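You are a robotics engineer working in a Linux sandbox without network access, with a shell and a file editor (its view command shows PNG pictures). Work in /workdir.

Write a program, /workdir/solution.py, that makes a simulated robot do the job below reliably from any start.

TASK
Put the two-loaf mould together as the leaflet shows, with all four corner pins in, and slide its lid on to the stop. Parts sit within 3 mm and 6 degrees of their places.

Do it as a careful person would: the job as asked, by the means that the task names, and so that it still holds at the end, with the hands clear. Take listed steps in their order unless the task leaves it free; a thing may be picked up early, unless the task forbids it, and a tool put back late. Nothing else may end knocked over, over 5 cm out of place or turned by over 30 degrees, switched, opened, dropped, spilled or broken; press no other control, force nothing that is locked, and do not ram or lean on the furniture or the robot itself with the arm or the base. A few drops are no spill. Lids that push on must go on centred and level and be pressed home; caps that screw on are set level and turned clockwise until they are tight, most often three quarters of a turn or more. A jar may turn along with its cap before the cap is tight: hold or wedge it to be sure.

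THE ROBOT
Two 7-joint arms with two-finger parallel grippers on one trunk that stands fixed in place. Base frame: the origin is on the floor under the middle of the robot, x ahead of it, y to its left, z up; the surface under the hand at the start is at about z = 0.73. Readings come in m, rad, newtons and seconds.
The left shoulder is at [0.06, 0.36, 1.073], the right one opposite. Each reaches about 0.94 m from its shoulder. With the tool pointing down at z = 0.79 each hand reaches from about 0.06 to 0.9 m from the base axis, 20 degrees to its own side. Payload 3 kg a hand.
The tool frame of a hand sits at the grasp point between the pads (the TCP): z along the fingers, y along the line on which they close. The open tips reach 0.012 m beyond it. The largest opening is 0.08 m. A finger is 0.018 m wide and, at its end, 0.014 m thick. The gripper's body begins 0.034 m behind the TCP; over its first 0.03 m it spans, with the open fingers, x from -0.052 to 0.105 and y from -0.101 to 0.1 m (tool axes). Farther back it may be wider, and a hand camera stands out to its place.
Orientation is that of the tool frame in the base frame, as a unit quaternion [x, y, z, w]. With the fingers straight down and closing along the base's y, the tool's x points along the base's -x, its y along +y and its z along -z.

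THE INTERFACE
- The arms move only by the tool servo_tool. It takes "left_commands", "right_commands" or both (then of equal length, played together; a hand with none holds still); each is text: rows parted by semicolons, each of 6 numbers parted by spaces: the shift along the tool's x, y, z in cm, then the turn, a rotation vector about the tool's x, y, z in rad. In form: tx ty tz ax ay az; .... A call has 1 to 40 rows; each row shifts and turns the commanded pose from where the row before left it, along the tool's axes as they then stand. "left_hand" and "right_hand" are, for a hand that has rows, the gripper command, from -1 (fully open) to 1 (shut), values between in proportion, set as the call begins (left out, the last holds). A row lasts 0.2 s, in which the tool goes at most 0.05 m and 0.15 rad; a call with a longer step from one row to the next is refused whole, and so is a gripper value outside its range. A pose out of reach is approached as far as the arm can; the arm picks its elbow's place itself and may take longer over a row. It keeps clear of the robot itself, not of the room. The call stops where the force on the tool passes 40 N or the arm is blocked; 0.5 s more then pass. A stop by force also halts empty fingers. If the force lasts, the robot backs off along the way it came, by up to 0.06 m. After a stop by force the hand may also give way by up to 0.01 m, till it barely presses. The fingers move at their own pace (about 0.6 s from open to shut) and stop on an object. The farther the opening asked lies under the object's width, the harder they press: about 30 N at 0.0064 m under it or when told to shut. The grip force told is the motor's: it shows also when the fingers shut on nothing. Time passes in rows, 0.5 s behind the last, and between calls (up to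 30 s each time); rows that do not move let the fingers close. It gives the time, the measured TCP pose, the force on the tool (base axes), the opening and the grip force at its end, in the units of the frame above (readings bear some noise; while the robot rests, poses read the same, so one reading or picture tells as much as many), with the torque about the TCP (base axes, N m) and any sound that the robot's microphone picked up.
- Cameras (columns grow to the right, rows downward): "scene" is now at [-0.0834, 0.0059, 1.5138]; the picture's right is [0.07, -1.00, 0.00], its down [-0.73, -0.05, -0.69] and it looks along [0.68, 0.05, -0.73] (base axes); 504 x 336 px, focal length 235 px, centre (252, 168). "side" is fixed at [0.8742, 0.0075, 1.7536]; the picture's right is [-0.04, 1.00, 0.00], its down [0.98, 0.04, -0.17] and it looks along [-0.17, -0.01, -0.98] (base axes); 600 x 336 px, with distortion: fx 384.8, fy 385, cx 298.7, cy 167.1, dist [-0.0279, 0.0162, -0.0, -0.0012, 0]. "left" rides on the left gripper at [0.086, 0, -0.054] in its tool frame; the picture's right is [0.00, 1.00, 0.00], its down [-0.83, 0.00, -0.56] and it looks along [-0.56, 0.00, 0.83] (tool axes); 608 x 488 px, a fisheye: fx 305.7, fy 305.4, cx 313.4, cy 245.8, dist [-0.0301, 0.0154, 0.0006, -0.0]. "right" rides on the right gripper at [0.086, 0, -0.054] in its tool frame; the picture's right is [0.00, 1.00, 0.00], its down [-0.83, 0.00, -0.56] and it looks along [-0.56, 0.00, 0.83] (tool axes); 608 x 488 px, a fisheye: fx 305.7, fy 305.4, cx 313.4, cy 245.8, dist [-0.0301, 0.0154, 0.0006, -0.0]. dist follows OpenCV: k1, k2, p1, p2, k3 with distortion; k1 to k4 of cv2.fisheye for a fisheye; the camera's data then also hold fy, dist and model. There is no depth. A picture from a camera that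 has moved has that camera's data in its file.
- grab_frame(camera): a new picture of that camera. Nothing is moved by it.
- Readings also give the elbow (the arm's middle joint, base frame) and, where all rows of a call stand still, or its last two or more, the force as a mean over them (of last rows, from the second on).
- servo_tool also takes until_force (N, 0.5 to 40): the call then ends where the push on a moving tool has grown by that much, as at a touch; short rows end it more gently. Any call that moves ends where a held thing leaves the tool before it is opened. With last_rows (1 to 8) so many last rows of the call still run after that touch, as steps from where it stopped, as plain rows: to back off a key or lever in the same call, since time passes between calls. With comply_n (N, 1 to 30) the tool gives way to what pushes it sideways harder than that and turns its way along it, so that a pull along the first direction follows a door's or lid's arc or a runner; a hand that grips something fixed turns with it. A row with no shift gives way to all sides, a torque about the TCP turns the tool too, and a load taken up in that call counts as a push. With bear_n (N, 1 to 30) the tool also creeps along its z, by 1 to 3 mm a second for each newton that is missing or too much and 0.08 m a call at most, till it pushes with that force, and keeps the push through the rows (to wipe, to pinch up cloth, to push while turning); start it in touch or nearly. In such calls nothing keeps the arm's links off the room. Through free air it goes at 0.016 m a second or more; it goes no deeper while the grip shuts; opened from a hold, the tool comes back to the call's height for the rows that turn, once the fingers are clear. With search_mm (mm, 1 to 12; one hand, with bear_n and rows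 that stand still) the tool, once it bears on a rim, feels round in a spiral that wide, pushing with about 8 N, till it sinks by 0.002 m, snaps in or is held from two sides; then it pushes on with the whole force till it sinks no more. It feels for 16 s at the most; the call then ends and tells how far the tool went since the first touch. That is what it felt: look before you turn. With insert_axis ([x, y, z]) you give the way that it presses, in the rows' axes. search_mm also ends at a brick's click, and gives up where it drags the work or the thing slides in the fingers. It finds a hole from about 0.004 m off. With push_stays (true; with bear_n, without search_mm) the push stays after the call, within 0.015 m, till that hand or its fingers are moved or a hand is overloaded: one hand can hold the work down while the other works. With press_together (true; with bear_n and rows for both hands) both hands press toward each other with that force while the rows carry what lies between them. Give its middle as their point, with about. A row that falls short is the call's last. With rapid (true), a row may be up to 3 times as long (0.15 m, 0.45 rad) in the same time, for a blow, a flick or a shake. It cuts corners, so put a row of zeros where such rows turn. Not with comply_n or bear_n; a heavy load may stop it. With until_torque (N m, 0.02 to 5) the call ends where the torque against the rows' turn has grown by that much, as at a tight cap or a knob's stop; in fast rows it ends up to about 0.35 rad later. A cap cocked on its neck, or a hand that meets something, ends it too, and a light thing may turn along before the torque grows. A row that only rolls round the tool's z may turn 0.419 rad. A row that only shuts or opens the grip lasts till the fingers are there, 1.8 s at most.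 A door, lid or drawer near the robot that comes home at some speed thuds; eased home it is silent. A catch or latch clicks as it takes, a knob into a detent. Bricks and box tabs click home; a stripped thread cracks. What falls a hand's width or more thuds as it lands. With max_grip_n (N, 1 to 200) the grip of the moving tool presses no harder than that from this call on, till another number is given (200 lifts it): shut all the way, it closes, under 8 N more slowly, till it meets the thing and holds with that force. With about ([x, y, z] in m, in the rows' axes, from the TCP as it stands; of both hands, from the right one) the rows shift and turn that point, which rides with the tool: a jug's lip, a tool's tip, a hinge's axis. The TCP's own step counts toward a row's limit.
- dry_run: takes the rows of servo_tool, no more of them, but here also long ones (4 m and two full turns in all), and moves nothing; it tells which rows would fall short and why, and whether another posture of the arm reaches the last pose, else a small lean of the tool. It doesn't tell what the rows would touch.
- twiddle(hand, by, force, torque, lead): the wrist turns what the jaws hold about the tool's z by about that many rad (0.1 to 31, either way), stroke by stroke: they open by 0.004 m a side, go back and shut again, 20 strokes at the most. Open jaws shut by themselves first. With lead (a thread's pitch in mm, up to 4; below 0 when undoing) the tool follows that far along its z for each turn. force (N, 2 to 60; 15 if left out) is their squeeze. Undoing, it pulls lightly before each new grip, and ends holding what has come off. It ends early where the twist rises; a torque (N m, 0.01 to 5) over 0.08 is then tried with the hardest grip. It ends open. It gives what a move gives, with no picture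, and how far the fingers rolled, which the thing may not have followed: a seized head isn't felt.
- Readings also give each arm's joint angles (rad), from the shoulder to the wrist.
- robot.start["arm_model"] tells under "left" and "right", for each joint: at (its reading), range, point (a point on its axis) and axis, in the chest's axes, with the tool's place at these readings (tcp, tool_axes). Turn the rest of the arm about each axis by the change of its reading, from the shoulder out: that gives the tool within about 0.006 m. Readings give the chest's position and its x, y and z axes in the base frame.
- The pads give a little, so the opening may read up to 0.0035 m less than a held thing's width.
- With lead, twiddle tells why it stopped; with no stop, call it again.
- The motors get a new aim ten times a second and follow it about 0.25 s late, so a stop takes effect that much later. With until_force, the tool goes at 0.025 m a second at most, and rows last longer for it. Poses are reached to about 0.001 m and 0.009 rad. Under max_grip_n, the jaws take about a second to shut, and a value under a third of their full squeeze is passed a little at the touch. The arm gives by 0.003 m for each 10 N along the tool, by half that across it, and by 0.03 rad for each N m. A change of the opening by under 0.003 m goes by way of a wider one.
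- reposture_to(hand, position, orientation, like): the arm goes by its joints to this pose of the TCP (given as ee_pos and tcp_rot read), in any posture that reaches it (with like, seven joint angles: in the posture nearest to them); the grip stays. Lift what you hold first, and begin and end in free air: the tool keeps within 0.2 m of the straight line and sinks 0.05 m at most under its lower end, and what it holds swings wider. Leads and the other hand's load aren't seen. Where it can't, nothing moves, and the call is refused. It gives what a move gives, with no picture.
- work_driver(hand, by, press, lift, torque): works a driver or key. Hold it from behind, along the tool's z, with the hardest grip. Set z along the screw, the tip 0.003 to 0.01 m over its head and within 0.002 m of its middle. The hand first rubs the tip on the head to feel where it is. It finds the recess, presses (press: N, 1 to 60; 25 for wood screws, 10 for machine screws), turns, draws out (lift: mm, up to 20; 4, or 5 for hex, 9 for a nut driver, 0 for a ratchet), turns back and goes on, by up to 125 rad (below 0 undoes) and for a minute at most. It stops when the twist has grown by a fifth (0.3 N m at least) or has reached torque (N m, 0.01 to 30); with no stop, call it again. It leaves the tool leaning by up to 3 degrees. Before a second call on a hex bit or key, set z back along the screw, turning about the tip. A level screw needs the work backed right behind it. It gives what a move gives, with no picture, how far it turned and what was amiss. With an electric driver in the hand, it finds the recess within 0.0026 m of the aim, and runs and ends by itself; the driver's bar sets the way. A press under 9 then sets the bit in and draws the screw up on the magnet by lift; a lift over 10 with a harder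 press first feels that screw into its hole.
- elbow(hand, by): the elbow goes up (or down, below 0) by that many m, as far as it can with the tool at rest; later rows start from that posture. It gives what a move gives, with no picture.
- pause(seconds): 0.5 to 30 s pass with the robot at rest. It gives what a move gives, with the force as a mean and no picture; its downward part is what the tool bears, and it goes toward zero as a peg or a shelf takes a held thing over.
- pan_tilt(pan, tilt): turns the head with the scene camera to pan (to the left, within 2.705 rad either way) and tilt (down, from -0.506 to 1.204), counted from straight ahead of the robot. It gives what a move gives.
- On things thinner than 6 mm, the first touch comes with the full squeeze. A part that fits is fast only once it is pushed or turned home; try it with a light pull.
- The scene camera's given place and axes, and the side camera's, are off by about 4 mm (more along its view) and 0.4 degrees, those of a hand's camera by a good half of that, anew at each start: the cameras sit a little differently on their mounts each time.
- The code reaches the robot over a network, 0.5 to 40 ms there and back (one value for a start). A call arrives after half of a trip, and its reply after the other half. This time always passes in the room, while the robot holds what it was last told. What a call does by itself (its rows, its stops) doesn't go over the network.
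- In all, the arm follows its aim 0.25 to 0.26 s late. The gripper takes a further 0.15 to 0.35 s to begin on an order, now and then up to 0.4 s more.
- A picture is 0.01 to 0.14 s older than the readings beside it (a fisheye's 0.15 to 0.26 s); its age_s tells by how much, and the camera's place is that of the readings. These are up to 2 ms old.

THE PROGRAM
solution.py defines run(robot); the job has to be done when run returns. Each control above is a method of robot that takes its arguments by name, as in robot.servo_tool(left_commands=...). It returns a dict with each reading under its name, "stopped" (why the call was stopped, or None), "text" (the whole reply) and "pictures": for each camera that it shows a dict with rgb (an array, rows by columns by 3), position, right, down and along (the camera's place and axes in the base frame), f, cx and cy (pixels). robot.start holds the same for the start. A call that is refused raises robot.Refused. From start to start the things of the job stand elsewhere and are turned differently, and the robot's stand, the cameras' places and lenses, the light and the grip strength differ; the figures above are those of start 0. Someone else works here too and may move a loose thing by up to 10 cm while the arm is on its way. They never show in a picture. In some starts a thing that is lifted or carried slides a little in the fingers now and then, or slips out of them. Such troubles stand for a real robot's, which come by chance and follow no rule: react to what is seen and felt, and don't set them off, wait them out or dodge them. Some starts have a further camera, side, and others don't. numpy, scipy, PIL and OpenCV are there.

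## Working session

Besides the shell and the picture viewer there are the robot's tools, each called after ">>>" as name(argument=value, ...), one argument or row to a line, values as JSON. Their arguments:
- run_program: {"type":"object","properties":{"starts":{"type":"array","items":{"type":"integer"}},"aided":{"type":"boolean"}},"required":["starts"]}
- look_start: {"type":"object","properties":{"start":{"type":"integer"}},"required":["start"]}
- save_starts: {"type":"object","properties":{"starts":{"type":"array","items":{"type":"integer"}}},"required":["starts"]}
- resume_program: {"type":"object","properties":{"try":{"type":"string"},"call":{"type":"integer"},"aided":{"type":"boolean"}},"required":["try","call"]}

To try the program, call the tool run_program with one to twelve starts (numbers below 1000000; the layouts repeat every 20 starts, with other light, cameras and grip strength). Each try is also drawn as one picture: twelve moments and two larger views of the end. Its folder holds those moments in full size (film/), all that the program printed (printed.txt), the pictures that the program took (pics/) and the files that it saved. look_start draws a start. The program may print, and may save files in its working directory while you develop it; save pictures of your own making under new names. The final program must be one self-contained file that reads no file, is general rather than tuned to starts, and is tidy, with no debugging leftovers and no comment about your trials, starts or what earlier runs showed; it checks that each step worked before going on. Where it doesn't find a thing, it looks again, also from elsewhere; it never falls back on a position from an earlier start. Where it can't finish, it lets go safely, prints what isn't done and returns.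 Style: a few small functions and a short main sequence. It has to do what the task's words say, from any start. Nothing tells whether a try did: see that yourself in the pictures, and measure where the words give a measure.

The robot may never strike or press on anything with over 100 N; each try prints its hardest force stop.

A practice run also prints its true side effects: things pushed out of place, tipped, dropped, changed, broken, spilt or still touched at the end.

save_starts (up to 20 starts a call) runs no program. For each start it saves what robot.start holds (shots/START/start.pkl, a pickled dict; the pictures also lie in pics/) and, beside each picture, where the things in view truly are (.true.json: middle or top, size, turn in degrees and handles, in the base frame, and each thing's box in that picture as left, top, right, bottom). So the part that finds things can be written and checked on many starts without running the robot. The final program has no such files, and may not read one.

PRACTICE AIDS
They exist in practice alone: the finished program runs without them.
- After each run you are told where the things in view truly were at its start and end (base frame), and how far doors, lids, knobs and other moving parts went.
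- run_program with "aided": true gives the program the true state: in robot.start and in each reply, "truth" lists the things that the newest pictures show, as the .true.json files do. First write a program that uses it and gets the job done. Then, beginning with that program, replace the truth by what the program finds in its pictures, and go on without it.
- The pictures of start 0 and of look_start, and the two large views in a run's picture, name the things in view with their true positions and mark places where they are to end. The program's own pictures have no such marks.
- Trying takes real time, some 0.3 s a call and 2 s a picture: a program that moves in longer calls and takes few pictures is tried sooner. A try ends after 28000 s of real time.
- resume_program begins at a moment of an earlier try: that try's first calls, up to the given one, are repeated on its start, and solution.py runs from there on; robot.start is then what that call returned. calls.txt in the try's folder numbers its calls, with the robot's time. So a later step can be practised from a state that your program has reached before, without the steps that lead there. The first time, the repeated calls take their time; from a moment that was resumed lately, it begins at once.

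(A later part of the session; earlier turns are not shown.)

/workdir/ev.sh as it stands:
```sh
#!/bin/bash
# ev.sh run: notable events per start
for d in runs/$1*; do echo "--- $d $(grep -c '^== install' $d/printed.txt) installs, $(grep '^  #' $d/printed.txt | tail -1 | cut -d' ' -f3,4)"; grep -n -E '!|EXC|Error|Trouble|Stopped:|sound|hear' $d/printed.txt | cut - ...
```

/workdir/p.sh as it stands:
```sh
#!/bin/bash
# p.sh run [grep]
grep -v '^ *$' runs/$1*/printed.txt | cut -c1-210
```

>>> run_program(
  starts=[10,21,23,24,25,27,28,30,31,32,33,34],
  aided=true,
)

```text
start 10: the program ran to its end; ended at 501 s after 299 calls; force stops 0; side effects: none; picture: runs/018_start10/film.png
truly, at the start (base frame, m): black mould base middle [0.815, -0.081, 0.738], turned -97.0 degrees; black sliding lid middle [0.647, -0.115, 0.747], turned -94.0 degrees; long mould side middle [0.811, 0.193, 0.776], turned 5.0 degrees; short mould end middle [0.723, 0.116, 0.775], turned 5.0 degrees; long mould side middle [0.808, 0.237, 0.776], turned 5.0 degrees; short mould end middle [0.911, 0.131, 0.775], turned 5.0 degrees; copper divider middle [0.816, 0.131, 0.769], turned 5.0 degrees; brass corner pin middle [0.621, -0.279, 0.771], turned -102.0 degrees; brass corner pin middle [0.665, -0.288, 0.771], turned -102.0 degrees; brass corner pin middle [0.709, -0.297, 0.771], turned -102.0 degrees; brass corner pin middle [0.753, -0.306, 0.771], turned -102.0 degrees; pin holder middle [0.687, -0.292, 0.752], turned -12.0 degrees; white nozzle middle [0.657, 0.535, 0.75], turned -90.0 degrees; white nozzle middle [0.657, 0.48, 0.75], turned -90.0 degrees; steel barrel middle [0.78, 0.925, 0.776], turned -90.0 degrees; brass thumb nut middle [0.765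, 0.48, 0.75], turned -90.0 degrees
truly, at the end (base frame, m): black mould base middle [0.632, -0.065, 0.738], turned -90.0 degrees; black sliding lid middle [0.631, -0.064, 0.825], turned -90.0 degrees; long mould side middle [0.671, -0.064, 0.776], turned 90.0 degrees; short mould end middle [0.632, 0.049, 0.775], turned -180.0 degrees; long mould side middle [0.593, -0.065, 0.776], turned -90.0 degrees; short mould end middle [0.633, -0.178, 0.775], turned 0.0 degrees; copper divider middle [0.632, -0.065, 0.78], turned 0.0 degrees; brass corner pin middle [0.666, 0.053, 0.77], turned 1.0 degrees; brass corner pin middle [0.597, 0.052, 0.77], turned 1.0 degrees; brass corner pin middle [0.666, -0.182, 0.77], turned 1.0 degrees; brass corner pin middle [0.599, -0.183, 0.77], turned 1.0 degrees; white nozzle middle [0.657, 0.48, 0.75], turned -90.0 degrees; white nozzle middle [0.657, 0.535, 0.75], turned -90.0 degrees; pin holder middle [0.687, -0.294, 0.752], turned -11.0 degrees; grey clamp plate middle [0.75, 0.406, 0.76], turned 0.0 degrees; red press bar middle [0.75, 0.338, 0.76], turned 0.0 degrees

start 21: the program ran to its end; ended at 489 s after 267 calls; force stops 0; side effects: none; picture: runs/018_start21/film.png
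truly, at the start (base frame, m): black mould base middle [0.842, -0.076, 0.738], turned -89.0 degrees; black sliding lid middle [0.662, -0.105, 0.747], turned -100.0 degrees; long mould side middle [0.75, 0.218, 0.776], turned -8.0 degrees; short mould end middle [0.647, 0.162, 0.775], turned -8.0 degrees; long mould side middle [0.756, 0.262, 0.776], turned -8.0 degrees; short mould end middle [0.833, 0.136, 0.775], turned -8.0 degrees; copper divider middle [0.741, 0.157, 0.769], turned -8.0 degrees; brass corner pin middle [0.679, -0.285, 0.771], turned -107.0 degrees; brass corner pin middle [0.722, -0.298, 0.771], turned -107.0 degrees; brass corner pin middle [0.765, -0.311, 0.771], turned -107.0 degrees; brass corner pin middle [0.808, -0.323, 0.771], turned -107.0 degrees; red press bar middle [0.75, 0.338, 0.76], turned 0.0 degrees; slotted holder middle [0.747, 0.202, 0.745], turned -8.0 degrees; pin holder middle [0.744, -0.304, 0.752], turned -17.0 degrees; grey clamp plate middle [0.75, 0.406, 0.76], turned 0.0 degrees; white nozzle middle [0.657, 0.48, 0.75], turned -90.0 degrees
truly, at the end (base frame, m): black mould base middle [0.632, -0.055, 0.738], turned -90.0 degrees; black sliding lid middle [0.633, -0.055, 0.825], turned -90.0 degrees; long mould side middle [0.671, -0.054, 0.776], turned 90.0 degrees; short mould end middle [0.633, 0.059, 0.775], turned 180.0 degrees; long mould side middle [0.593, -0.054, 0.776], turned -90.0 degrees; short mould end middle [0.631, -0.168, 0.775], turned 0.0 degrees; copper divider middle [0.632, -0.055, 0.78], turned 0.0 degrees; brass corner pin middle [0.667, 0.063, 0.77], turned 0.0 degrees; brass corner pin middle [0.599, 0.063, 0.77], turned 0.0 degrees; brass corner pin middle [0.665, -0.172, 0.77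], turned 0.0 degrees; brass corner pin middle [0.597, -0.172, 0.77], turned 0.0 degrees; white nozzle middle [0.657, 0.48, 0.75], turned -90.0 degrees; white nozzle middle [0.657, 0.535, 0.75], turned -90.0 degrees; grey clamp plate middle [0.75, 0.406, 0.76], turned 0.0 degrees; red press bar middle [0.75, 0.338, 0.76], turned 0.0 degrees; pin holder middle [0.743, -0.304, 0.752], turned -17.0 degrees

start 23: the program ran to its end; ended at 493 s after 290 calls; force stops 0; side effects: none; picture: runs/018_start23/film.png
truly, at the start (base frame, m): black mould base middle [0.804, -0.099, 0.738], turned -92.0 degrees; black sliding lid middle [0.655, -0.069, 0.747], turned -94.0 degrees; long mould side middle [0.817, 0.228, 0.776], turned 5.0 degrees; short mould end middle [0.729, 0.15, 0.775], turned 5.0 degrees; long mould side middle [0.813, 0.272, 0.776], turned 5.0 degrees; short mould end middle [0.916, 0.167, 0.775], turned 5.0 degrees; copper divider middle [0.822, 0.167, 0.769], turned 5.0 degrees; brass corner pin middle [0.659, -0.301, 0.771], turned -86.0 degrees; brass corner pin middle [0.704, -0.298, 0.771], turned -86.0 degrees; brass corner pin middle [0.749, -0.295, 0.771], turned -86.0 degrees; brass corner pin middle [0.794, -0.291, 0.771], turned -86.0 degrees; pin holder middle [0.726, -0.296, 0.752], turned 4.0 degrees; white nozzle middle [0.657, 0.535, 0.75], turned -90.0 degrees; white nozzle middle [0.657, 0.48, 0.75], turned -90.0 degrees; steel barrel middle [0.78, 0.925, 0.776], turned -90.0 degrees
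truly, at the end (base frame, m): black mould base middle [0.632, -0.039, 0.738], turned -90.0 degrees; black sliding lid middle [0.63, -0.038, 0.825], turned -90.0 degrees; long mould side middle [0.67, -0.039, 0.776], turned 90.0 degrees; short mould end middle [0.633, 0.075, 0.775], turned 180.0 degrees; long mould side middle [0.593, -0.038, 0.776], turned -90.0 degrees; short mould end middle [0.631, -0.152, 0.775], turned 0.0 degrees; copper divider middle [0.632, -0.039, 0.78], turned 0.0 degrees; brass corner pin middle [0.667, 0.079, 0.77], turned 0.0 degrees; brass corner pin middle [0.599, 0.079, 0.77], turned 0.0 degrees; brass corner pin middle [0.664, -0.156, 0.77], turned -1.0 degrees; brass corner pin middle [0.597, -0.156, 0.77], turned 0.0 degrees; white nozzle middle [0.657, 0.48, 0.75], turned -90.0 degrees; white nozzle middle [0.657, 0.535, 0.75], turned -90.0 degrees; grey clamp plate middle [0.75, 0.406, 0.76], turned 0.0 degrees; pin holder middle [0.726, -0.297, 0.752], turned 4.0 degrees; red press bar middle [0.75, 0.338, 0.76], turned 0.0 degrees

start 24: the program ran to its end; ended at 485 s after 279 calls; force stops 0; side effects: none; picture: runs/018_start24/film.png
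truly, at the start (base frame, m): black mould base middle [0.811, -0.11, 0.738], turned -88.0 degrees; black sliding lid middle [0.638, -0.082, 0.747], turned -97.0 degrees; long mould side middle [0.766, 0.205, 0.776], turned -6.0 degrees; short mould end middle [0.665, 0.144, 0.775], turned -6.0 degrees; long mould side middle [0.77, 0.248, 0.776], turned -6.0 degrees; short mould end middle [0.852, 0.126, 0.775], turned -6.0 degrees; copper divider middle [0.76, 0.143, 0.769], turned -6.0 degrees; brass corner pin middle [0.763, -0.296, 0.771], turned -87.0 degrees; brass corner pin middle [0.808, -0.294, 0.771], turned -87.0 degrees; brass corner pin middle [0.853, -0.291, 0.771], turned -87.0 degrees; brass corner pin middle [0.898, -0.289, 0.771], turned -87.0 degrees; red press bar middle [0.75, 0.338, 0.76], turned 0.0 degrees; slotted holder middle [0.764, 0.188, 0.745], turned -6.0 degrees; grey clamp plate middle [0.75, 0.406, 0.76], turned 0.0 degrees; white nozzle middle [0.657, 0.48, 0.75], turned -90.0 degrees; ribbed drying board middle [0.75, 0.44, 0.742], turned -90.0 degrees
truly, at the end (base frame, m): black mould base middle [0.632, -0.059, 0.738], turned -90.0 degrees; black sliding lid middle [0.634, -0.059, 0.825], turned -90.0 degrees; long mould side middle [0.671, -0.058, 0.776], turned 90.0 degrees; short mould end middle [0.632, 0.055, 0.775], turned -180.0 degrees; long mould side middle [0.593, -0.058, 0.776], turned -90.0 degrees; short mould end middle [0.633, -0.172, 0.775], turned 0.0 degrees; copper divider middle [0.632, -0.059, 0.78], turned 0.0 degrees; brass corner pin middle [0.666, 0.059, 0.77], turned 1.0 degrees; brass corner pin middle [0.598, 0.059, 0.77], turned 0.0 degrees; brass corner pin middle [0.667, -0.176, 0.77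], turned 2.0 degrees; brass corner pin middle [0.599, -0.176, 0.77], turned 0.0 degrees; white nozzle middle [0.657, 0.48, 0.75], turned -90.0 degrees; grey clamp plate middle [0.75, 0.406, 0.76], turned 0.0 degrees; red press bar middle [0.75, 0.338, 0.76], turned 0.0 degrees; ribbed drying board middle [0.75, 0.44, 0.742], turned -90.0 degrees; brass thumb nut middle [0.765, 0.48, 0.75], turned -90.0 degrees

start 25: the program ran to its end; ended at 525 s after 299 calls; force stops 0; side effects: none; picture: runs/018_start25/film.png
truly, at the start (base frame, m): black mould base middle [0.843, -0.077, 0.738], turned -96.0 degrees; black sliding lid middle [0.669, -0.099, 0.747], turned -75.0 degrees; long mould side middle [0.741, 0.21, 0.776], turned -12.0 degrees; short mould end middle [0.634, 0.161, 0.775], turned -12.0 degrees; long mould side middle [0.751, 0.253, 0.776], turned -12.0 degrees; short mould end middle [0.818, 0.121, 0.775], turned -12.0 degrees; copper divider middle [0.728, 0.149, 0.769], turned -12.0 degrees; brass corner pin middle [0.611, -0.304, 0.771], turned -89.0 degrees; brass corner pin middle [0.656, -0.303, 0.771], turned -89.0 degrees; brass corner pin middle [0.701, -0.302, 0.771], turned -89.0 degrees; brass corner pin middle [0.746, -0.301, 0.771], turned -89.0 degrees; pin holder middle [0.679, -0.302, 0.752], turned 1.0 degrees; white nozzle middle [0.657, 0.535, 0.75], turned -90.0 degrees; white nozzle middle [0.657, 0.48, 0.75], turned -90.0 degrees; steel barrel middle [0.78, 0.925, 0.776], turned -90.0 degrees; brass thumb nut middle [0.765, 0.48, 0.75], turned -90.0 degrees
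truly, at the end (base frame, m): black mould base middle [0.632, -0.066, 0.738], turned -90.0 degrees; black sliding lid middle [0.631, -0.066, 0.825], turned -90.0 degrees; long mould side middle [0.671, -0.066, 0.776], turned 90.0 degrees; short mould end middle [0.632, 0.047, 0.775], turned 180.0 degrees; long mould side middle [0.594, -0.066, 0.776], turned -90.0 degrees; short mould end middle [0.632, -0.18, 0.775], turned 0.0 degrees; copper divider middle [0.632, -0.066, 0.78], turned 0.0 degrees; brass corner pin middle [0.666, 0.051, 0.77], turned 1.0 degrees; brass corner pin middle [0.599, 0.051, 0.77], turned -1.0 degrees; brass corner pin middle [0.666, -0.184, 0.77], turned 0.0 degrees; brass corner pin middle [0.598, -0.184, 0.77], turned 0.0 degrees; white nozzle middle [0.657, 0.48, 0.75], turned -90.0 degrees; white nozzle middle [0.657, 0.535, 0.75], turned -90.0 degrees; pin holder middle [0.679, -0.303, 0.752], turned 1.0 degrees; grey clamp plate middle [0.75, 0.406, 0.76], turned 0.0 degrees; red press bar middle [0.75, 0.338, 0.76], turned 0.0 degrees

start 27: the program ran to its end; ended at 526 s after 306 calls; force stops 0; side effects: none; picture: runs/018_start27/film.png
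truly, at the start (base frame, m): black mould base middle [0.855, -0.076, 0.738], turned -105.0 degrees; black sliding lid middle [0.669, -0.114, 0.747], turned -104.0 degrees; long mould side middle [0.739, 0.22, 0.776], turned -3.0 degrees; short mould end middle [0.642, 0.154, 0.775], turned -3.0 degrees; long mould side middle [0.741, 0.264, 0.776], turned -3.0 degrees; short mould end middle [0.829, 0.146, 0.775], turned -3.0 degrees; copper divider middle [0.736, 0.158, 0.769], turned -3.0 degrees; brass corner pin middle [0.61, -0.294, 0.771], turned -87.0 degrees; brass corner pin middle [0.655, -0.291, 0.771], turned -87.0 degrees; brass corner pin middle [0.7, -0.288, 0.771], turned -87.0 degrees; brass corner pin middle [0.745, -0.286, 0.771], turned -87.0 degrees; red press bar middle [0.75, 0.338, 0.76], turned 0.0 degrees; grey clamp plate middle [0.75, 0.406, 0.76], turned 0.0 degrees; pin holder middle [0.677, -0.29, 0.752], turned 3.0 degrees; white nozzle middle [0.657, 0.48, 0.75], turned -90.0 degrees; slotted holder middle [0.738, 0.203, 0.745], turned -3.0 degrees
truly, at the end (base frame, m): black mould base middle [0.632, -0.031, 0.738], turned -90.0 degrees; black sliding lid middle [0.632, -0.032, 0.825], turned -89.0 degrees; long mould side middle [0.671, -0.031, 0.776], turned 90.0 degrees; short mould end middle [0.633, 0.082, 0.775], turned -180.0 degrees; long mould side middle [0.594, -0.031, 0.776], turned -90.0 degrees; short mould end middle [0.633, -0.145, 0.775], turned 0.0 degrees; copper divider middle [0.633, -0.031, 0.78], turned 0.0 degrees; brass corner pin middle [0.667, 0.087, 0.77], turned 0.0 degrees; brass corner pin middle [0.599, 0.086, 0.77], turned 0.0 degrees; brass corner pin middle [0.667, -0.148, 0.77], turned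 0.0 degrees; brass corner pin middle [0.599, -0.149, 0.77], turned 0.0 degrees; white nozzle middle [0.657, 0.48, 0.75], turned -90.0 degrees; white nozzle middle [0.657, 0.535, 0.75], turned -90.0 degrees; pin holder middle [0.677, -0.29, 0.752], turned 3.0 degrees; grey clamp plate middle [0.75, 0.406, 0.76], turned 0.0 degrees; red press bar middle [0.75, 0.338, 0.76], turned 0.0 degrees

start 28: the program ran to its end; ended at 471 s after 272 calls; force stops 0; side effects: none; picture: runs/018_start28/film.png
truly, at the start (base frame, m): black mould base middle [0.846, -0.087, 0.738], turned -83.0 degrees; black sliding lid middle [0.692, -0.009, 0.747], turned -92.0 degrees; long mould side middle [0.714, 0.228, 0.776], turned 3.0 degrees; short mould end middle [0.624, 0.153, 0.775], turned 3.0 degrees; long mould side middle [0.712, 0.272, 0.776], turned 3.0 degrees; short mould end middle [0.812, 0.162, 0.775], turned 3.0 degrees; copper divider middle [0.717, 0.166, 0.769], turned 3.0 degrees; brass corner pin middle [0.601, -0.29, 0.771], turned -69.0 degrees; brass corner pin middle [0.643, -0.273, 0.771], turned -69.0 degrees; brass corner pin middle [0.685, -0.257, 0.771], turned -69.0 degrees; brass corner pin middle [0.727, -0.241, 0.771], turned -69.0 degrees; pin holder middle [0.664, -0.265, 0.752], turned 21.0 degrees; red press bar middle [0.75, 0.338, 0.76], turned 0.0 degrees; slotted holder middle [0.715, 0.211, 0.745], turned 3.0 degrees; grey clamp plate middle [0.75, 0.406, 0.76], turned 0.0 degrees; white nozzle middle [0.657, 0.48, 0.75], turned -90.0 degrees
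truly, at the end (base frame, m): black mould base middle [0.632, -0.04, 0.738], turned -90.0 degrees; black sliding lid middle [0.631, -0.041, 0.825], turned -90.0 degrees; long mould side middle [0.671, -0.04, 0.776], turned 90.0 degrees; short mould end middle [0.632, 0.074, 0.775], turned -180.0 degrees; long mould side middle [0.593, -0.039, 0.776], turned -90.0 degrees; short mould end middle [0.632, -0.153, 0.775], turned 0.0 degrees; copper divider middle [0.633, -0.04, 0.78], turned 0.0 degrees; brass corner pin middle [0.666, 0.078, 0.77], turned 0.0 degrees; brass corner pin middle [0.599, 0.077, 0.77], turned 0.0 degrees; brass corner pin middle [0.666, -0.157, 0.77], turned -1.0 degrees; brass corner pin middle [0.598, -0.157, 0.77], turned 0.0 degrees; white nozzle middle [0.657, 0.48, 0.75], turned -90.0 degrees; pin holder middle [0.649, -0.272, 0.752], turned 29.0 degrees; white nozzle middle [0.657, 0.535, 0.75], turned -90.0 degrees; grey clamp plate middle [0.75, 0.406, 0.76], turned 0.0 degrees; red press bar middle [0.75, 0.338, 0.76], turned 0.0 degrees

start 30: the program ran to its end; ended at 452 s after 260 calls; force stops 0; side effects: none; picture: runs/018_start30/film.png
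truly, at the start (base frame, m): black mould base middle [0.815, -0.081, 0.738], turned -97.0 degrees; black sliding lid middle [0.647, -0.115, 0.747], turned -94.0 degrees; long mould side middle [0.811, 0.193, 0.776], turned 5.0 degrees; short mould end middle [0.723, 0.116, 0.775], turned 5.0 degrees; long mould side middle [0.808, 0.237, 0.776], turned 5.0 degrees; short mould end middle [0.911, 0.131, 0.775], turned 5.0 degrees; copper divider middle [0.816, 0.131, 0.769], turned 5.0 degrees; brass corner pin middle [0.621, -0.279, 0.771], turned -102.0 degrees; brass corner pin middle [0.665, -0.288, 0.771], turned -102.0 degrees; brass corner pin middle [0.709, -0.297, 0.771], turned -102.0 degrees; brass corner pin middle [0.753, -0.306, 0.771], turned -102.0 degrees; red press bar middle [0.75, 0.338, 0.76], turned 0.0 degrees; grey clamp plate middle [0.75, 0.406, 0.76], turned 0.0 degrees; pin holder middle [0.687, -0.292, 0.752], turned -12.0 degrees; white nozzle middle [0.657, 0.48, 0.75], turned -90.0 degrees; ribbed drying board middle [0.75, 0.44, 0.742], turned -90.0 degrees
truly, at the end (base frame, m): black mould base middle [0.632, -0.063, 0.738], turned -90.0 degrees; black sliding lid middle [0.633, -0.062, 0.825], turned -90.0 degrees; long mould side middle [0.67, -0.063, 0.776], turned 90.0 degrees; short mould end middle [0.632, 0.051, 0.775], turned 180.0 degrees; long mould side middle [0.593, -0.062, 0.776], turned -90.0 degrees; short mould end middle [0.631, -0.176, 0.775], turned 0.0 degrees; copper divider middle [0.631, -0.063, 0.78], turned 0.0 degrees; brass corner pin middle [0.666, 0.055, 0.77], turned 0.0 degrees; brass corner pin middle [0.598, 0.055, 0.77], turned 0.0 degrees; brass corner pin middle [0.665, -0.18, 0.77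], turned -1.0 degrees; brass corner pin middle [0.597, -0.18, 0.77], turned -1.0 degrees; white nozzle middle [0.657, 0.48, 0.75], turned -90.0 degrees; white nozzle middle [0.657, 0.535, 0.75], turned -90.0 degrees; pin holder middle [0.687, -0.292, 0.752], turned -12.0 degrees; grey clamp plate middle [0.75, 0.406, 0.76], turned 0.0 degrees; red press bar middle [0.75, 0.338, 0.76], turned 0.0 degrees

start 31: the program ran to its end; ended at 173 s after 106 calls; force stops 6, the hardest at 40 N; side effects: none; picture: runs/018_start31/film.png
truly, at the start (base frame, m): black mould base middle [0.84, -0.095, 0.738], turned -74.0 degrees; black sliding lid middle [0.643, -0.118, 0.747], turned -81.0 degrees; long mould side middle [0.747, 0.222, 0.776], turned 1.0 degrees; short mould end middle [0.654, 0.15, 0.775], turned 1.0 degrees; long mould side middle [0.746, 0.266, 0.776], turned 1.0 degrees; short mould end middle [0.842, 0.154, 0.775], turned 1.0 degrees; copper divider middle [0.748, 0.16, 0.769], turned 1.0 degrees; brass corner pin middle [0.627, -0.331, 0.771], turned -89.0 degrees; brass corner pin middle [0.672, -0.33, 0.771], turned -89.0 degrees; brass corner pin middle [0.717, -0.33, 0.771], turned -89.0 degrees; brass corner pin middle [0.762, -0.329, 0.771], turned -89.0 degrees; pin holder middle [0.695, -0.33, 0.752], turned 1.0 degrees; slotted holder middle [0.747, 0.205, 0.745], turned 1.0 degrees; red press bar middle [0.75, 0.338, 0.76], turned 0.0 degrees; grey clamp plate middle [0.75, 0.406, 0.76], turned 0.0 degrees; white nozzle middle [0.657, 0.48, 0.75], turned -90.0 degrees
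truly, at the end (base frame, m): black mould base middle [0.624, -0.053, 0.738], turned -91.0 degrees; black sliding lid middle [0.646, -0.122, 0.762], turned -81.0 degrees; long mould side middle [0.747, 0.222, 0.776], turned 1.0 degrees; short mould end middle [0.654, 0.15, 0.775], turned 1.0 degrees; long mould side middle [0.746, 0.266, 0.776], turned 1.0 degrees; short mould end middle [0.842, 0.154, 0.775], turned 1.0 degrees; copper divider middle [0.748, 0.16, 0.769], turned 1.0 degrees; brass corner pin middle [0.627, -0.331, 0.771], turned -89.0 degrees; brass corner pin middle [0.672, -0.33, 0.771], turned -89.0 degrees; brass corner pin middle [0.717, -0.33, 0.771], turned -89.0 degrees; brass corner pin middle [0.762, -0.329, 0.771], turned -89.0 degrees; white nozzle middle [0.657, 0.48, 0.75], turned -90.0 degrees; pin holder middle [0.695, -0.33, 0.752], turned 1.0 degrees; white nozzle middle [0.657, 0.535, 0.75], turned -90.0 degrees; grey clamp plate middle [0.75, 0.406, 0.76], turned 0.0 degrees; red press bar middle [0.75, 0.338, 0.76], turned 0.0 degrees

start 32: the program ran to its end; ended at 502 s after 287 calls; force stops 0; side effects: none; picture: runs/018_start32/film.png
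truly, at the start (base frame, m): black mould base middle [0.811, -0.075, 0.738], turned -94.0 degrees; black sliding lid middle [0.658, -0.075, 0.747], turned -95.0 degrees; long mould side middle [0.81, 0.218, 0.776], turned 6.0 degrees; short mould end middle [0.723, 0.139, 0.775], turned 6.0 degrees; long mould side middle [0.805, 0.262, 0.776], turned 6.0 degrees; short mould end middle [0.91, 0.158, 0.775], turned 6.0 degrees; copper divider middle [0.816, 0.157, 0.769], turned 6.0 degrees; brass corner pin middle [0.756, -0.279, 0.771], turned -100.0 degrees; brass corner pin middle [0.8, -0.286, 0.771], turned -100.0 degrees; brass corner pin middle [0.845, -0.294, 0.771], turned -100.0 degrees; brass corner pin middle [0.889, -0.301, 0.771], turned -100.0 degrees; white nozzle middle [0.657, 0.535, 0.75], turned -90.0 degrees; white nozzle middle [0.657, 0.48, 0.75], turned -90.0 degrees
truly, at the end (base frame, m): black mould base middle [0.63, -0.04, 0.738], turned -90.0 degrees; black sliding lid middle [0.628, -0.039, 0.825], turned -90.0 degrees; long mould side middle [0.669, -0.039, 0.776], turned 90.0 degrees; short mould end middle [0.63, 0.074, 0.775], turned 180.0 degrees; long mould side middle [0.591, -0.039, 0.776], turned -90.0 degrees; short mould end middle [0.63, -0.153, 0.775], turned 0.0 degrees; copper divider middle [0.63, -0.04, 0.78], turned 0.0 degrees; brass corner pin middle [0.664, 0.078, 0.77], turned 0.0 degrees; brass corner pin middle [0.597, 0.078, 0.77], turned 0.0 degrees; brass corner pin middle [0.664, -0.157, 0.77], turned 0.0 degrees; brass corner pin middle [0.597, -0.157, 0.77], turned 0.0 degrees; white nozzle middle [0.657, 0.48, 0.75], turned -90.0 degrees; grey clamp plate middle [0.75, 0.406, 0.76], turned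 0.0 degrees; red press bar middle [0.75, 0.338, 0.76], turned 0.0 degrees; ribbed drying board middle [0.75, 0.44, 0.742], turned -90.0 degrees; brass thumb nut middle [0.765, 0.48, 0.75], turned -90.0 degrees

start 33: the program ran to its end; ended at 219 s after 142 calls; force stops 1, the hardest at 40 N; side effects: mould side2 is still touched; picture: runs/018_start33/film.png
truly, at the start (base frame, m): black mould base middle [0.808, -0.075, 0.738], turned -93.0 degrees; black sliding lid middle [0.643, -0.03, 0.747], turned -83.0 degrees; long mould side middle [0.797, 0.216, 0.776], turned 1.0 degrees; short mould end middle [0.704, 0.145, 0.775], turned 1.0 degrees; long mould side middle [0.797, 0.26, 0.776], turned 1.0 degrees; short mould end middle [0.892, 0.148, 0.775], turned 1.0 degrees; copper divider middle [0.798, 0.154, 0.769], turned 1.0 degrees; brass corner pin middle [0.627, -0.292, 0.771], turned -90.0 degrees; brass corner pin middle [0.672, -0.291, 0.771], turned -90.0 degrees; brass corner pin middle [0.717, -0.291, 0.771], turned -90.0 degrees; brass corner pin middle [0.762, -0.291, 0.771], turned -90.0 degrees; pin holder middle [0.695, -0.291, 0.752], turned 0.0 degrees; red press bar middle [0.75, 0.338, 0.76], turned 0.0 degrees; slotted holder middle [0.798, 0.199, 0.745], turned 1.0 degrees; grey clamp plate middle [0.75, 0.406, 0.76], turned 0.0 degrees; white nozzle middle [0.657, 0.48, 0.75], turned -90.0 degrees
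truly, at the end (base frame, m): black mould base middle [0.628, -0.043, 0.738], turned -90.0 degrees; black sliding lid middle [0.764, -0.036, 0.747], turned -91.0 degrees; long mould side middle [0.797, 0.216, 0.776], turned 1.0 degrees; short mould end middle [0.705, 0.145, 0.775], turned 1.0 degrees; long mould side middle [0.469, 0.387, 0.955], turned 0.0 degrees; short mould end middle [0.893, 0.148, 0.775], turned 1.0 degrees; copper divider middle [0.798, 0.154, 0.769], turned 1.0 degrees; brass corner pin middle [0.627, -0.292, 0.771], turned -90.0 degrees; brass corner pin middle [0.672, -0.291, 0.771], turned -90.0 degrees; brass corner pin middle [0.717, -0.291, 0.771], turned -90.0 degrees; brass corner pin middle [0.762, -0.291, 0.771], turned -90.0 degrees; white nozzle middle [0.657, 0.48, 0.75], turned -90.0 degrees; white nozzle middle [0.657, 0.535, 0.75], turned -90.0 degrees; pin holder middle [0.695, -0.291, 0.752], turned 0.0 degrees; grey clamp plate middle [0.75, 0.406, 0.76], turned 0.0 degrees; red press bar middle [0.75, 0.338, 0.76], turned 0.0 degrees

start 34: the program ran to its end; ended at 416 s after 245 calls; force stops 0; side effects: none; picture: runs/018_start34/film.png
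truly, at the start (base frame, m): black mould base middle [0.82, -0.08, 0.738], turned -103.0 degrees; black sliding lid middle [0.63, -0.02, 0.747], turned -87.0 degrees; long mould side middle [0.734, 0.226, 0.776], turned -1.0 degrees; short mould end middle [0.639, 0.157, 0.775], turned -1.0 degrees; long mould side middle [0.735, 0.27, 0.776], turned -1.0 degrees; short mould end middle [0.827, 0.155, 0.775], turned -1.0 degrees; copper divider middle [0.733, 0.164, 0.769], turned -1.0 degrees; brass corner pin middle [0.614, -0.292, 0.771], turned -92.0 degrees; brass corner pin middle [0.659, -0.294, 0.771], turned -92.0 degrees; brass corner pin middle [0.704, -0.295, 0.771], turned -92.0 degrees; brass corner pin middle [0.749, -0.297, 0.771], turned -92.0 degrees; pin holder middle [0.681, -0.294, 0.752], turned -2.0 degrees; slotted holder middle [0.734, 0.209, 0.745], turned -1.0 degrees; red press bar middle [0.75, 0.338, 0.76], turned 0.0 degrees; grey clamp plate middle [0.75, 0.406, 0.76], turned 0.0 degrees; ribbed drying board middle [0.75, 0.44, 0.742], turned -90.0 degrees
truly, at the end (base frame, m): black mould base middle [0.632, -0.028, 0.738], turned -90.0 degrees; black sliding lid middle [0.76, -0.03, 0.747], turned -91.0 degrees; long mould side middle [0.671, -0.029, 0.776], turned 90.0 degrees; short mould end middle [0.633, 0.085, 0.775], turned 180.0 degrees; long mould side middle [0.593, -0.028, 0.776], turned -90.0 degrees; short mould end middle [0.632, -0.142, 0.775], turned 0.0 degrees; copper divider middle [0.733, 0.168, 0.769], turned -1.0 degrees; brass corner pin middle [0.667, 0.088, 0.77], turned 0.0 degrees; brass corner pin middle [0.6, 0.089, 0.77], turned -1.0 degrees; brass corner pin middle [0.665, -0.146, 0.77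], turned 0.0 degrees; brass corner pin middle [0.598, -0.146, 0.77], turned 0.0 degrees; white nozzle middle [0.657, 0.48, 0.75], turned -90.0 degrees; white nozzle middle [0.657, 0.535, 0.75], turned -90.0 degrees; pin holder middle [0.681, -0.294, 0.752], turned -2.0 degrees; grey clamp plate middle [0.75, 0.406, 0.76], turned 0.0 degrees; red press bar middle [0.75, 0.338, 0.76], turned 0.0 degrees
```

```bash
cd /workdir; ./ev.sh 018 5; ./p.sh 018_start31 | sed -n 23,72p | grep -v 'refine' | cut -c1-230
```

```text
--- runs/018_start10 10 installs, #299 t501/1273
--- runs/018_start21 10 installs, #267 t489/1091
485:  !SLID lid [2.75 0.12 0.73 0.06 0.13 0.1 ]
--- runs/018_start23 10 installs, #290 t493/1209
--- runs/018_start24 10 installs, #279 t485/1172
--- runs/018_start25 10 installs, #299 t525/1387
--- runs/018_start27 10 installs, #306 t526/1266
222:  !SLID right end [ -1.17   0.06 -28.     0.05   0.01  -0.01]
474:  !TROUBLE the right hand was stopped on its way
--- runs/018_start28 10 installs, #272 t471/1129
--- runs/018_start30 10 installs, #260 t452/1184
--- runs/018_start31 0 installs, #106 t173/449
55:  !TROUBLE the base could not be drawn within reach
73:  !TROUBLE the base could not be drawn within reach
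93:  !TROUBLE the base could not be drawn within reach
113:  !TROUBLE the base could not be drawn within reach
132:  !TROUBLE the base could not be drawn within reach
--- runs/018_start32 10 installs, #287 t502/1290
222:  !SLID right end [ 0.8   0.15 -3.04  0.02 -0.01  0.04]
--- runs/018_start33 1 installs, #142 t219/662
125:  !TROUBLE the near side did not go in
141:  !TROUBLE the left hand did not get to the base
160:  !SLID near side [-0.03 -0.05  2.65  0.    0.   -0.  ]
176:  !TROUBLE the near side did not go in
218:  !TROUBLE the near side did not go in
--- runs/018_start34 9 installs, #245 t416/899
36:  !TROUBLE the left hand was stopped on its way
422:  !TROUBLE the left hand was stopped on its way
438:   sight divider !NO
439:  !TROUBLE the divider is lost
440:Stopped: the divider is lost. Not in place: divider, lid
== make_room
  #8 t15/32 l [645.1 -119.6 910.7 9.8 -6.3 -0.2] e[1.5 -0.8 0.7|0.2 -0.3 -0.2] F[0.9 0.5 0.3] T[-0.01 0.04 0.02] w62.1 g0 
  #9 t20/39 l [642.8 -118.8 815.9 9.5 -5.7 -0.1] e[-0.8 0.0 -1.6|-0.0 0.3 -0.1] F[-0.5 -0.3 0.0] T[0.00 0.01 0.01] w62.1 g0 
  shot 2 left #11
      TRUE loaf mould leaflet [1068.  -91.  863.] yaw -95.0 tilt 0
  #12 t23/49 l [642.0 -118.9 785.4 9.5 -5.7 -0.1] e[-1.2 -0.3 -2.1|0.1 0.3 -0.1] F[0.3 -0.5 0.6] T[-0.02 -0.03 0.01] w62.1 g0 
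  #13 t24/50 l [643.3 -118.2 786.7 9.5 -5.7 -0.1] e[0.1 0.4 -0.8|0.1 0.3 -0.1] F[0.4 0.6 0.5] T[-0.02 0.03 0.01] w62.1 g0 
  #14 t26/53 l [642.6 -118.2 756.6 9.5 -5.7 -0.1] e[-0.6 0.4 -0.9|0.1 0.3 -0.1] F[0.3 0.0 -0.4] T[-0.02 0.00 -0.05] w62.1 g0 
  #15 t27/57 l [642.6 -118.1 756.4 9.5 -5.9 0.1] e[-0.6 0.5 -1.1|0.0 0.1 0.1] F[-1.0 0.4 3.2] T[0.78 0.16 0.21] w43.9 g43 
  #16 t29/61 l [642.7 -117.9 801.7 9.5 -5.9 0.2] e[-0.5 0.7 -0.8|0.0 0.1 0.2] F[0.5 0.4 -2.0] T[0.00 0.02 0.02] w43.9 g43 
  #17 t31/68 l [659.3 227.2 911.2 -0.1 -6.0 0.4] e[-0.2 -2.8 1.2|-0.1 -0.1 0.4] F[0.9 1.0 -4.0] T[0.06 -0.02 0.01] w43.9 g42 
  #18 t33/72 l [659.5 232.2 887.6 0.0 -5.7 -0.2] e[0.0 2.2 -0.8|0.0 0.1 -0.2] F[-0.1 0.4 -2.8] T[0.04 0.01 -0.02] w43.9 g43 
  #19 t36/80 r [810.5 -104.8 910.0 16.2 -14.6 0.0] e[-1.3 -1.3 0.0|-0.1 0.4 0.0] F[-0.3 -0.5 0.3] T[0.06 0.02 0.04] w59.7 g0 
  #20 t41/91 r [812.6 -103.4 805.1 16.3 -15.2 -0.1] e[0.8 0.1 -0.9|-0.1 -0.2 -0.1] F[-1.1 0.1 -0.7] T[0.01 0.01 -0.01] w59.7 g0 
  shot 3 right #22
      TRUE black sliding lid [660. 232. 879.] yaw -90.0 tilt 0
  #23 t44/103 r [813.0 -103.4 769.1 16.3 -15.2 -0.1] e[1.0 -0.3 -0.9|0.1 -0.2 -0.1] F[0.5 -0.5 -0.1] T[0.02 0.00 0.02] w59.7 g0 
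  #24 t45/105 r [812.5 -103.1 769.1 16.3 -15.2 -0.1] e[0.5 -0.0 -0.9|0.1 -0.2 -0.1] F[0.6 -0.5 0.1] T[-0.01 -0.02 0.00] w59.7 g0 
  #25 t47/109 r [812.5 -103.1 760.1 16.3 -15.2 -0.1] e[0.5 -0.0 6.1|0.1 -0.2 -0.1] F[0.3 -0.9 0.3] T[-0.02 0.01 0.01] w59.7 g0 stopped in row 5 (right hand): touch
  #26 t48/116 r [801.7 -107.0 759.3 16.5 -15.3 -0.1] e[2.2 -0.3 5.2|0.3 -0.3 -0.1] F[3.6 1.1 6.7] T[-0.07 -0.15 0.05] w59.7 g0 
  #27 t53/133 r [592.9 -31.1 758.5 0.2 -15.3 -0.0] e[3.9 -1.1 4.4|0.2 -0.3 -0.0] F[3.8 -1.1 7.2] T[-0.11 -0.03 0.03] w59.7 g0 
  #28 t54/137 r [589.7 -30.5 820.8 0.3 -14.8 0.1] e[0.7 -0.5 0.7|0.3 0.2 0.1] F[0.6 0.5 0.4] T[-0.03 0.00 -0.01] w59.7 g0 
  shot 4 right #30
      TRUE black mould base [633. -55. 738.] yaw -90.0 tilt 0
  !TROUBLE the base could not be drawn within reach
  #31 t57/148 r [589.4 -31.1 850.5 0.3 -14.9 0.1] e[-0.4 -0.9 -0.3|-0.0 -0.1 -0.0] F[0.4 0.7 -0.4] T[0.00 -0.03 -0.05] w59.7 g0 
  #32 t58/152 r [603.3 -55.0 909.1 0.4 -14.8 0.2] e[0.5 0.5 -0.9|0.0 0.2 0.2] F[0.0 0.4 0.5] T[-0.02 -0.02 0.03] w59.7 g0 
  #33 t63/166 r [601.5 -56.1 806.9 0.2 -15.3 -0.0] e[-1.3 -0.6 0.9|-0.2 -0.3 -0.0] F[-0.2 -0.5 0.1] T[0.01 0.01 -0.02] w59.7 g0 
  shot 5 right #35
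  #36 t66/179 r [602.3 -56.8 771.4 0.2 -15.3 -0.0] e[-0.6 -1.0 1.4|-0.1 -0.3 -0.0] F[-1.1 0.1 0.6] T[-0.01 -0.02 -0.02] w59.7 g0 
  #37 t67/180 r [602.5 -55.8 770.4 0.2 -15.3 -0.0] e[-0.4 -0.0 0.4|-0.1 -0.3 -0.0] F[-0.7 -0.2 0.5] T[0.03 0.02 -0.02] w59.7 g0 
  #38 t69/184 r [602.6 -55.5 760.2 0.2 -15.3 -0.0] e[-0.3 0.3 6.2|-0.1 -0.3 -0.0] F[0.7 0.2 -0.2] T[0.00 0.00 -0.03] w59.7 g0 stopped in row 5 (right hand): touch
  #39 t70/189 r [592.7 -57.3 759.2 0.4 -15.3 -0.0] e[2.8 -1.5 5.0|0.0 -0.3 -0.0] F[3.1 -0.4 10.2] T[-0.11 0.01 0.06] w59.7 g0 
  #40 t71/193 r [591.7 -54.0 759.0 0.4 -15.1 -0.0] e[2.7 -24.0 4.8|0.4 -0.1 -0.0] F[-1.0 0.4 1.5] T[0.09 0.00 0.03] w59.7 g0 stopped in row 2 (right hand): the force on the tool passed its limit at 40 N (the re
  #41 t73/196 r [587.7 -29.9 819.4 -0.1 -15.1 -0.1] e[-1.3 0.1 -0.8|-0.1 -0.1 -0.1] F[-0.1 0.4 -0.6] T[-0.04 0.03 0.00] w59.7 g0 
  shot 6 right #43
```

```bash
cd /workdir && ./p.sh 018_start33 | awk '/== install near/{f=1} f' | grep -v 'refine near' | sed -n '9,62p' | cut -c1-215
```

```text
  #51 t91/251 l [797.0 257.4 830.2 0.8 -0.1 -0.0] e[0.0 -0.2 -0.4|-0.1 -0.1 -0.0] F[-0.3 1.1 0.0] T[-0.01 0.01 0.01] w29.9 g0 
  #52 t93/254 l [797.4 257.4 799.6 0.8 -0.1 -0.0] e[0.4 -0.2 -1.0|-0.1 -0.1 -0.0] F[-0.6 0.1 0.6] T[-0.01 0.01 -0.01] w29.9 g0 
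  #53 t94/257 l [797.4 257.5 799.7 0.8 -0.1 -0.0] e[0.4 -0.1 -0.9|-0.1 -0.1 -0.0] F[0.2 -0.1 0.2] T[0.02 -0.08 0.01] w9.0 g34 
  #54 t96/262 l [798.0 257.6 845.3 0.8 -0.1 -0.0] e[1.0 -0.0 -0.3|-0.1 -0.1 -0.0] F[0.0 0.2 -2.2] T[0.00 -0.01 0.00] w9.0 g34 
  #55 t99/272 l [588.7 -33.1 908.2 -90.0 -0.1 0.2] e[-1.8 2.5 -1.8|0.3 0.0 0.2] F[0.3 0.3 -1.9] T[-0.02 -0.01 -0.03] w9.0 g34 
  #56 t103/282 l [590.9 -37.1 829.9 -90.5 -0.1 0.2] e[0.4 -1.5 1.8|-0.2 0.0 0.2] F[0.1 -0.4 -1.8] T[0.04 0.01 0.00] w9.0 g34 
  shot 8 left #58
      TRUE long mould side [593. -36. 799.] yaw -90.0 tilt 0
    refine base 0.74 [ 1.01 -0.5   0.    0.    0.    0.22] -> [631.47 -36.33 -90.06]
  HELD near side [-0.98  0.01  0.01  0.    0.03  0.09]
  #59 t106/294 l [591.8 -39.0 817.2 -90.4 -0.2 0.0] e[1.9 -1.3 4.1|-0.3 -0.0 0.0] F[-2.4 2.0 4.1] T[-0.05 0.17 -0.01] w9.0 g34 
  #60 t107/296 l [590.8 -37.9 816.3 -90.2 -0.6 0.2] e[0.9 -0.2 3.2|-0.0 -0.5 0.2] F[-1.5 3.6 5.6] T[-0.25 0.09 0.13] w9.0 g34 
  #61 t108/297 l [590.9 -37.5 815.3 -90.2 -0.6 0.1] e[1.0 0.2 2.2|-0.0 -0.4 0.1] F[-1.5 5.9 6.3] T[-0.24 0.12 0.14] w9.0 g34 
  #62 t109/299 l [590.7 -37.7 814.3 -90.3 -0.1 0.2] e[0.8 0.0 1.2|-0.2 0.1 0.2] F[0.0 8.6 6.6] T[-0.23 0.04 0.12] w9.0 g34 
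  #63 t109/301 l [590.9 -36.8 813.1 -90.2 -0.2 0.0] e[1.0 0.9 0.0|-0.0 -0.0 0.0] F[-0.1 6.4 6.1] T[-0.29 0.02 0.04] w9.0 g34 
  #64 t111/307 l [589.8 -38.2 813.3 -90.2 0.0 0.2] e[-0.1 -0.5 16.2|-0.0 0.1 0.2] F[-0.7 -0.2 0.1] T[-0.24 0.01 -0.01] w9.0 g34 stopped in row 5 (left hand): touch
   lead [ 0.35  0.01 13.2 ]
  #65 t115/319 l [589.5 -37.7 812.1 -90.0 0.1 -0.1] e[-0.4 0.0 1.8|0.2 0.2 -0.1] F[1.1 2.3 4.3] T[-0.02 -0.07 0.04] w9.0 g34 
   lead [-0.21 -0.52 12.02]
  #66 t116/326 l [589.6 -38.6 806.9 -90.2 0.2 -0.0] e[-0.3 -0.9 9.8|-0.0 0.3 0.0] F[-0.2 0.7 0.1] T[-0.16 -0.03 -0.05] w9.0 g34 stopped in row 5 (left hand): touch
   lead [ 0.6  -0.34  6.82]
  #67 t120/339 l [589.3 -38.5 807.0 -90.4 0.1 -0.4] e[-0.6 -0.8 3.1|-0.3 0.2 -0.4] F[-1.3 -2.4 4.4] T[0.23 -0.06 0.13] w9.0 g34 
   lead [ 0.57 -1.02  6.93]
  #68 t121/344 l [589.1 -38.5 807.0 -90.4 -0.0 -0.2] e[-0.8 -0.8 9.9|-0.3 0.1 -0.2] F[-5.8 -0.7 19.2] T[0.24 0.05 0.10] w9.0 g34 
   lead [ 0.64 -0.99  6.92]
  !TROUBLE the near side did not go in
== recover near side
  #69 t123/350 l [589.6 -37.1 847.9 -90.4 -0.1 -0.6] e[0.5 1.4 -9.1|0.0 -0.1 -0.4] F[0.0 0.3 -2.5] T[0.04 0.00 0.01] w9.0 g34 
  #70 t124/355 l [589.8 -36.3 817.1 -89.9 -0.2 -0.1] e[-0.1 1.4 -11.0|0.2 -0.1 -0.1] F[-0.4 0.5 -2.0] T[-0.01 0.00 -0.01] w9.0 g34 
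  shot 9 left #72
      TRUE long mould side [593. -35. 787.] yaw -90.0 tilt 0
    refine base 0.73 [ 0.53 -1.92  0.    0.    0.   -0.21] -> [629.55 -36.85 -90.27]
  #73 t126/362 l [588.5 -36.9 817.7 -90.4 -0.1 -0.1] e[0.5 1.2 -10.4|-0.0 0.1 -0.1] F[0.4 -0.3 -2.5] T[0.01 -0.03 0.00] w9.0 g34 
  shot 10 left #75
    refine base 0.85 [-0.4   0.17  0.    0.    0.    0.  ] -> [629.72 -36.46 -90.27]
  #76 t129/372 l [588.4 -36.0 818.0 -90.4 -0.1 -0.1] e[0.2 1.7 -10.1|-0.0 0.1 -0.1] F[0.5 0.2 -2.0] T[0.00 0.03 0.00] w9.0 g34 
  shot 11 left #78
    refine base 0.70 [ 0.5  -0.55  0.    0.    0.   -0.01] -> [629.17 -36.96 -90.28]
  #79 t131/380 l [588.4 -37.0 818.4 -90.4 -0.1 -0.1] e[0.8 1.2 -9.7|-0.0 0.1 -0.1] F[-1.1 0.3 -2.6] T[-0.02 0.00 0.00] w9.0 g34 
  shot 12 left #81
    refine base 0.79 [-0.2   0.48  0.    0.    0.   -0.01] -> [629.65 -36.75 -90.28]
  !TROUBLE the left hand did not get to the base
== recover near side
  #82 t134/389 l [588.5 -36.8 867.5 -90.4 -0.1 -0.1] e[0.0 0.2 -0.9|0.0 0.0 0.0] F[1.1 0.5 -2.4] T[0.00 -0.02 0.02] w9.0 g34 
  #83 t136/396 l [588.3 -37.4 826.2 -90.4 -0.1 -0.1] e[0.2 0.6 -1.9|-0.0 0.1 -0.1] F[-0.1 0.1 -2.1] T[0.00 0.01 0.03] w9.0 g34 
  shot 13 left #85
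      TRUE long mould side [591. -37. 795.] yaw -90.0 tilt 0
    refine base 0.71 [-0.18 -0.2   0.    0.    0.    0.03] -> [629.45 -36.57 -90.26]
  !SLID near side [-0.03 -0.05  2.65  0.    0.   -0.  ]
  #86 t139/408 l [589.2 -36.6 812.8 -90.3 -0.7 -0.1] e[1.2 1.2 2.4|0.0 -0.6 -0.1] F[-1.6 5.0 6.7] T[-0.33 0.13 -0.01] w9.0 g34 
  #87 t140/411 l [589.4 -36.5 812.6 -90.3 -0.8 -0.2] e[1.4 1.3 2.2|0.0 -0.7 -0.2] F[-2.1 6.3 8.1] T[-0.36 0.17 -0.01] w9.0 g35 
  #88 t141/415 l [588.6 -38.1 811.6 -90.2 -0.2 0.2] e[0.6 -0.3 1.2|0.2 -0.0 0.2] F[-0.2 5.1 7.4] T[-0.27 0.01 0.02] w9.0 g34 
  #89 t141/417 l [587.3 -39.1 808.9 -90.2 0.8 0.3] e[-0.7 -1.3 -1.5|0.2 1.0 0.3] F[3.5 -0.6 -0.1] T[0.35 -0.17 0.09] w9.0 g34 
  #90 t142/419 l [586.9 -38.4 809.1 -90.4 0.2 0.3] e[-1.1 -0.6 -1.3|-0.1 0.3 0.3] F[2.4 -2.1 0.9] T[0.30 -0.20 0.11] w9.0 g34 
```

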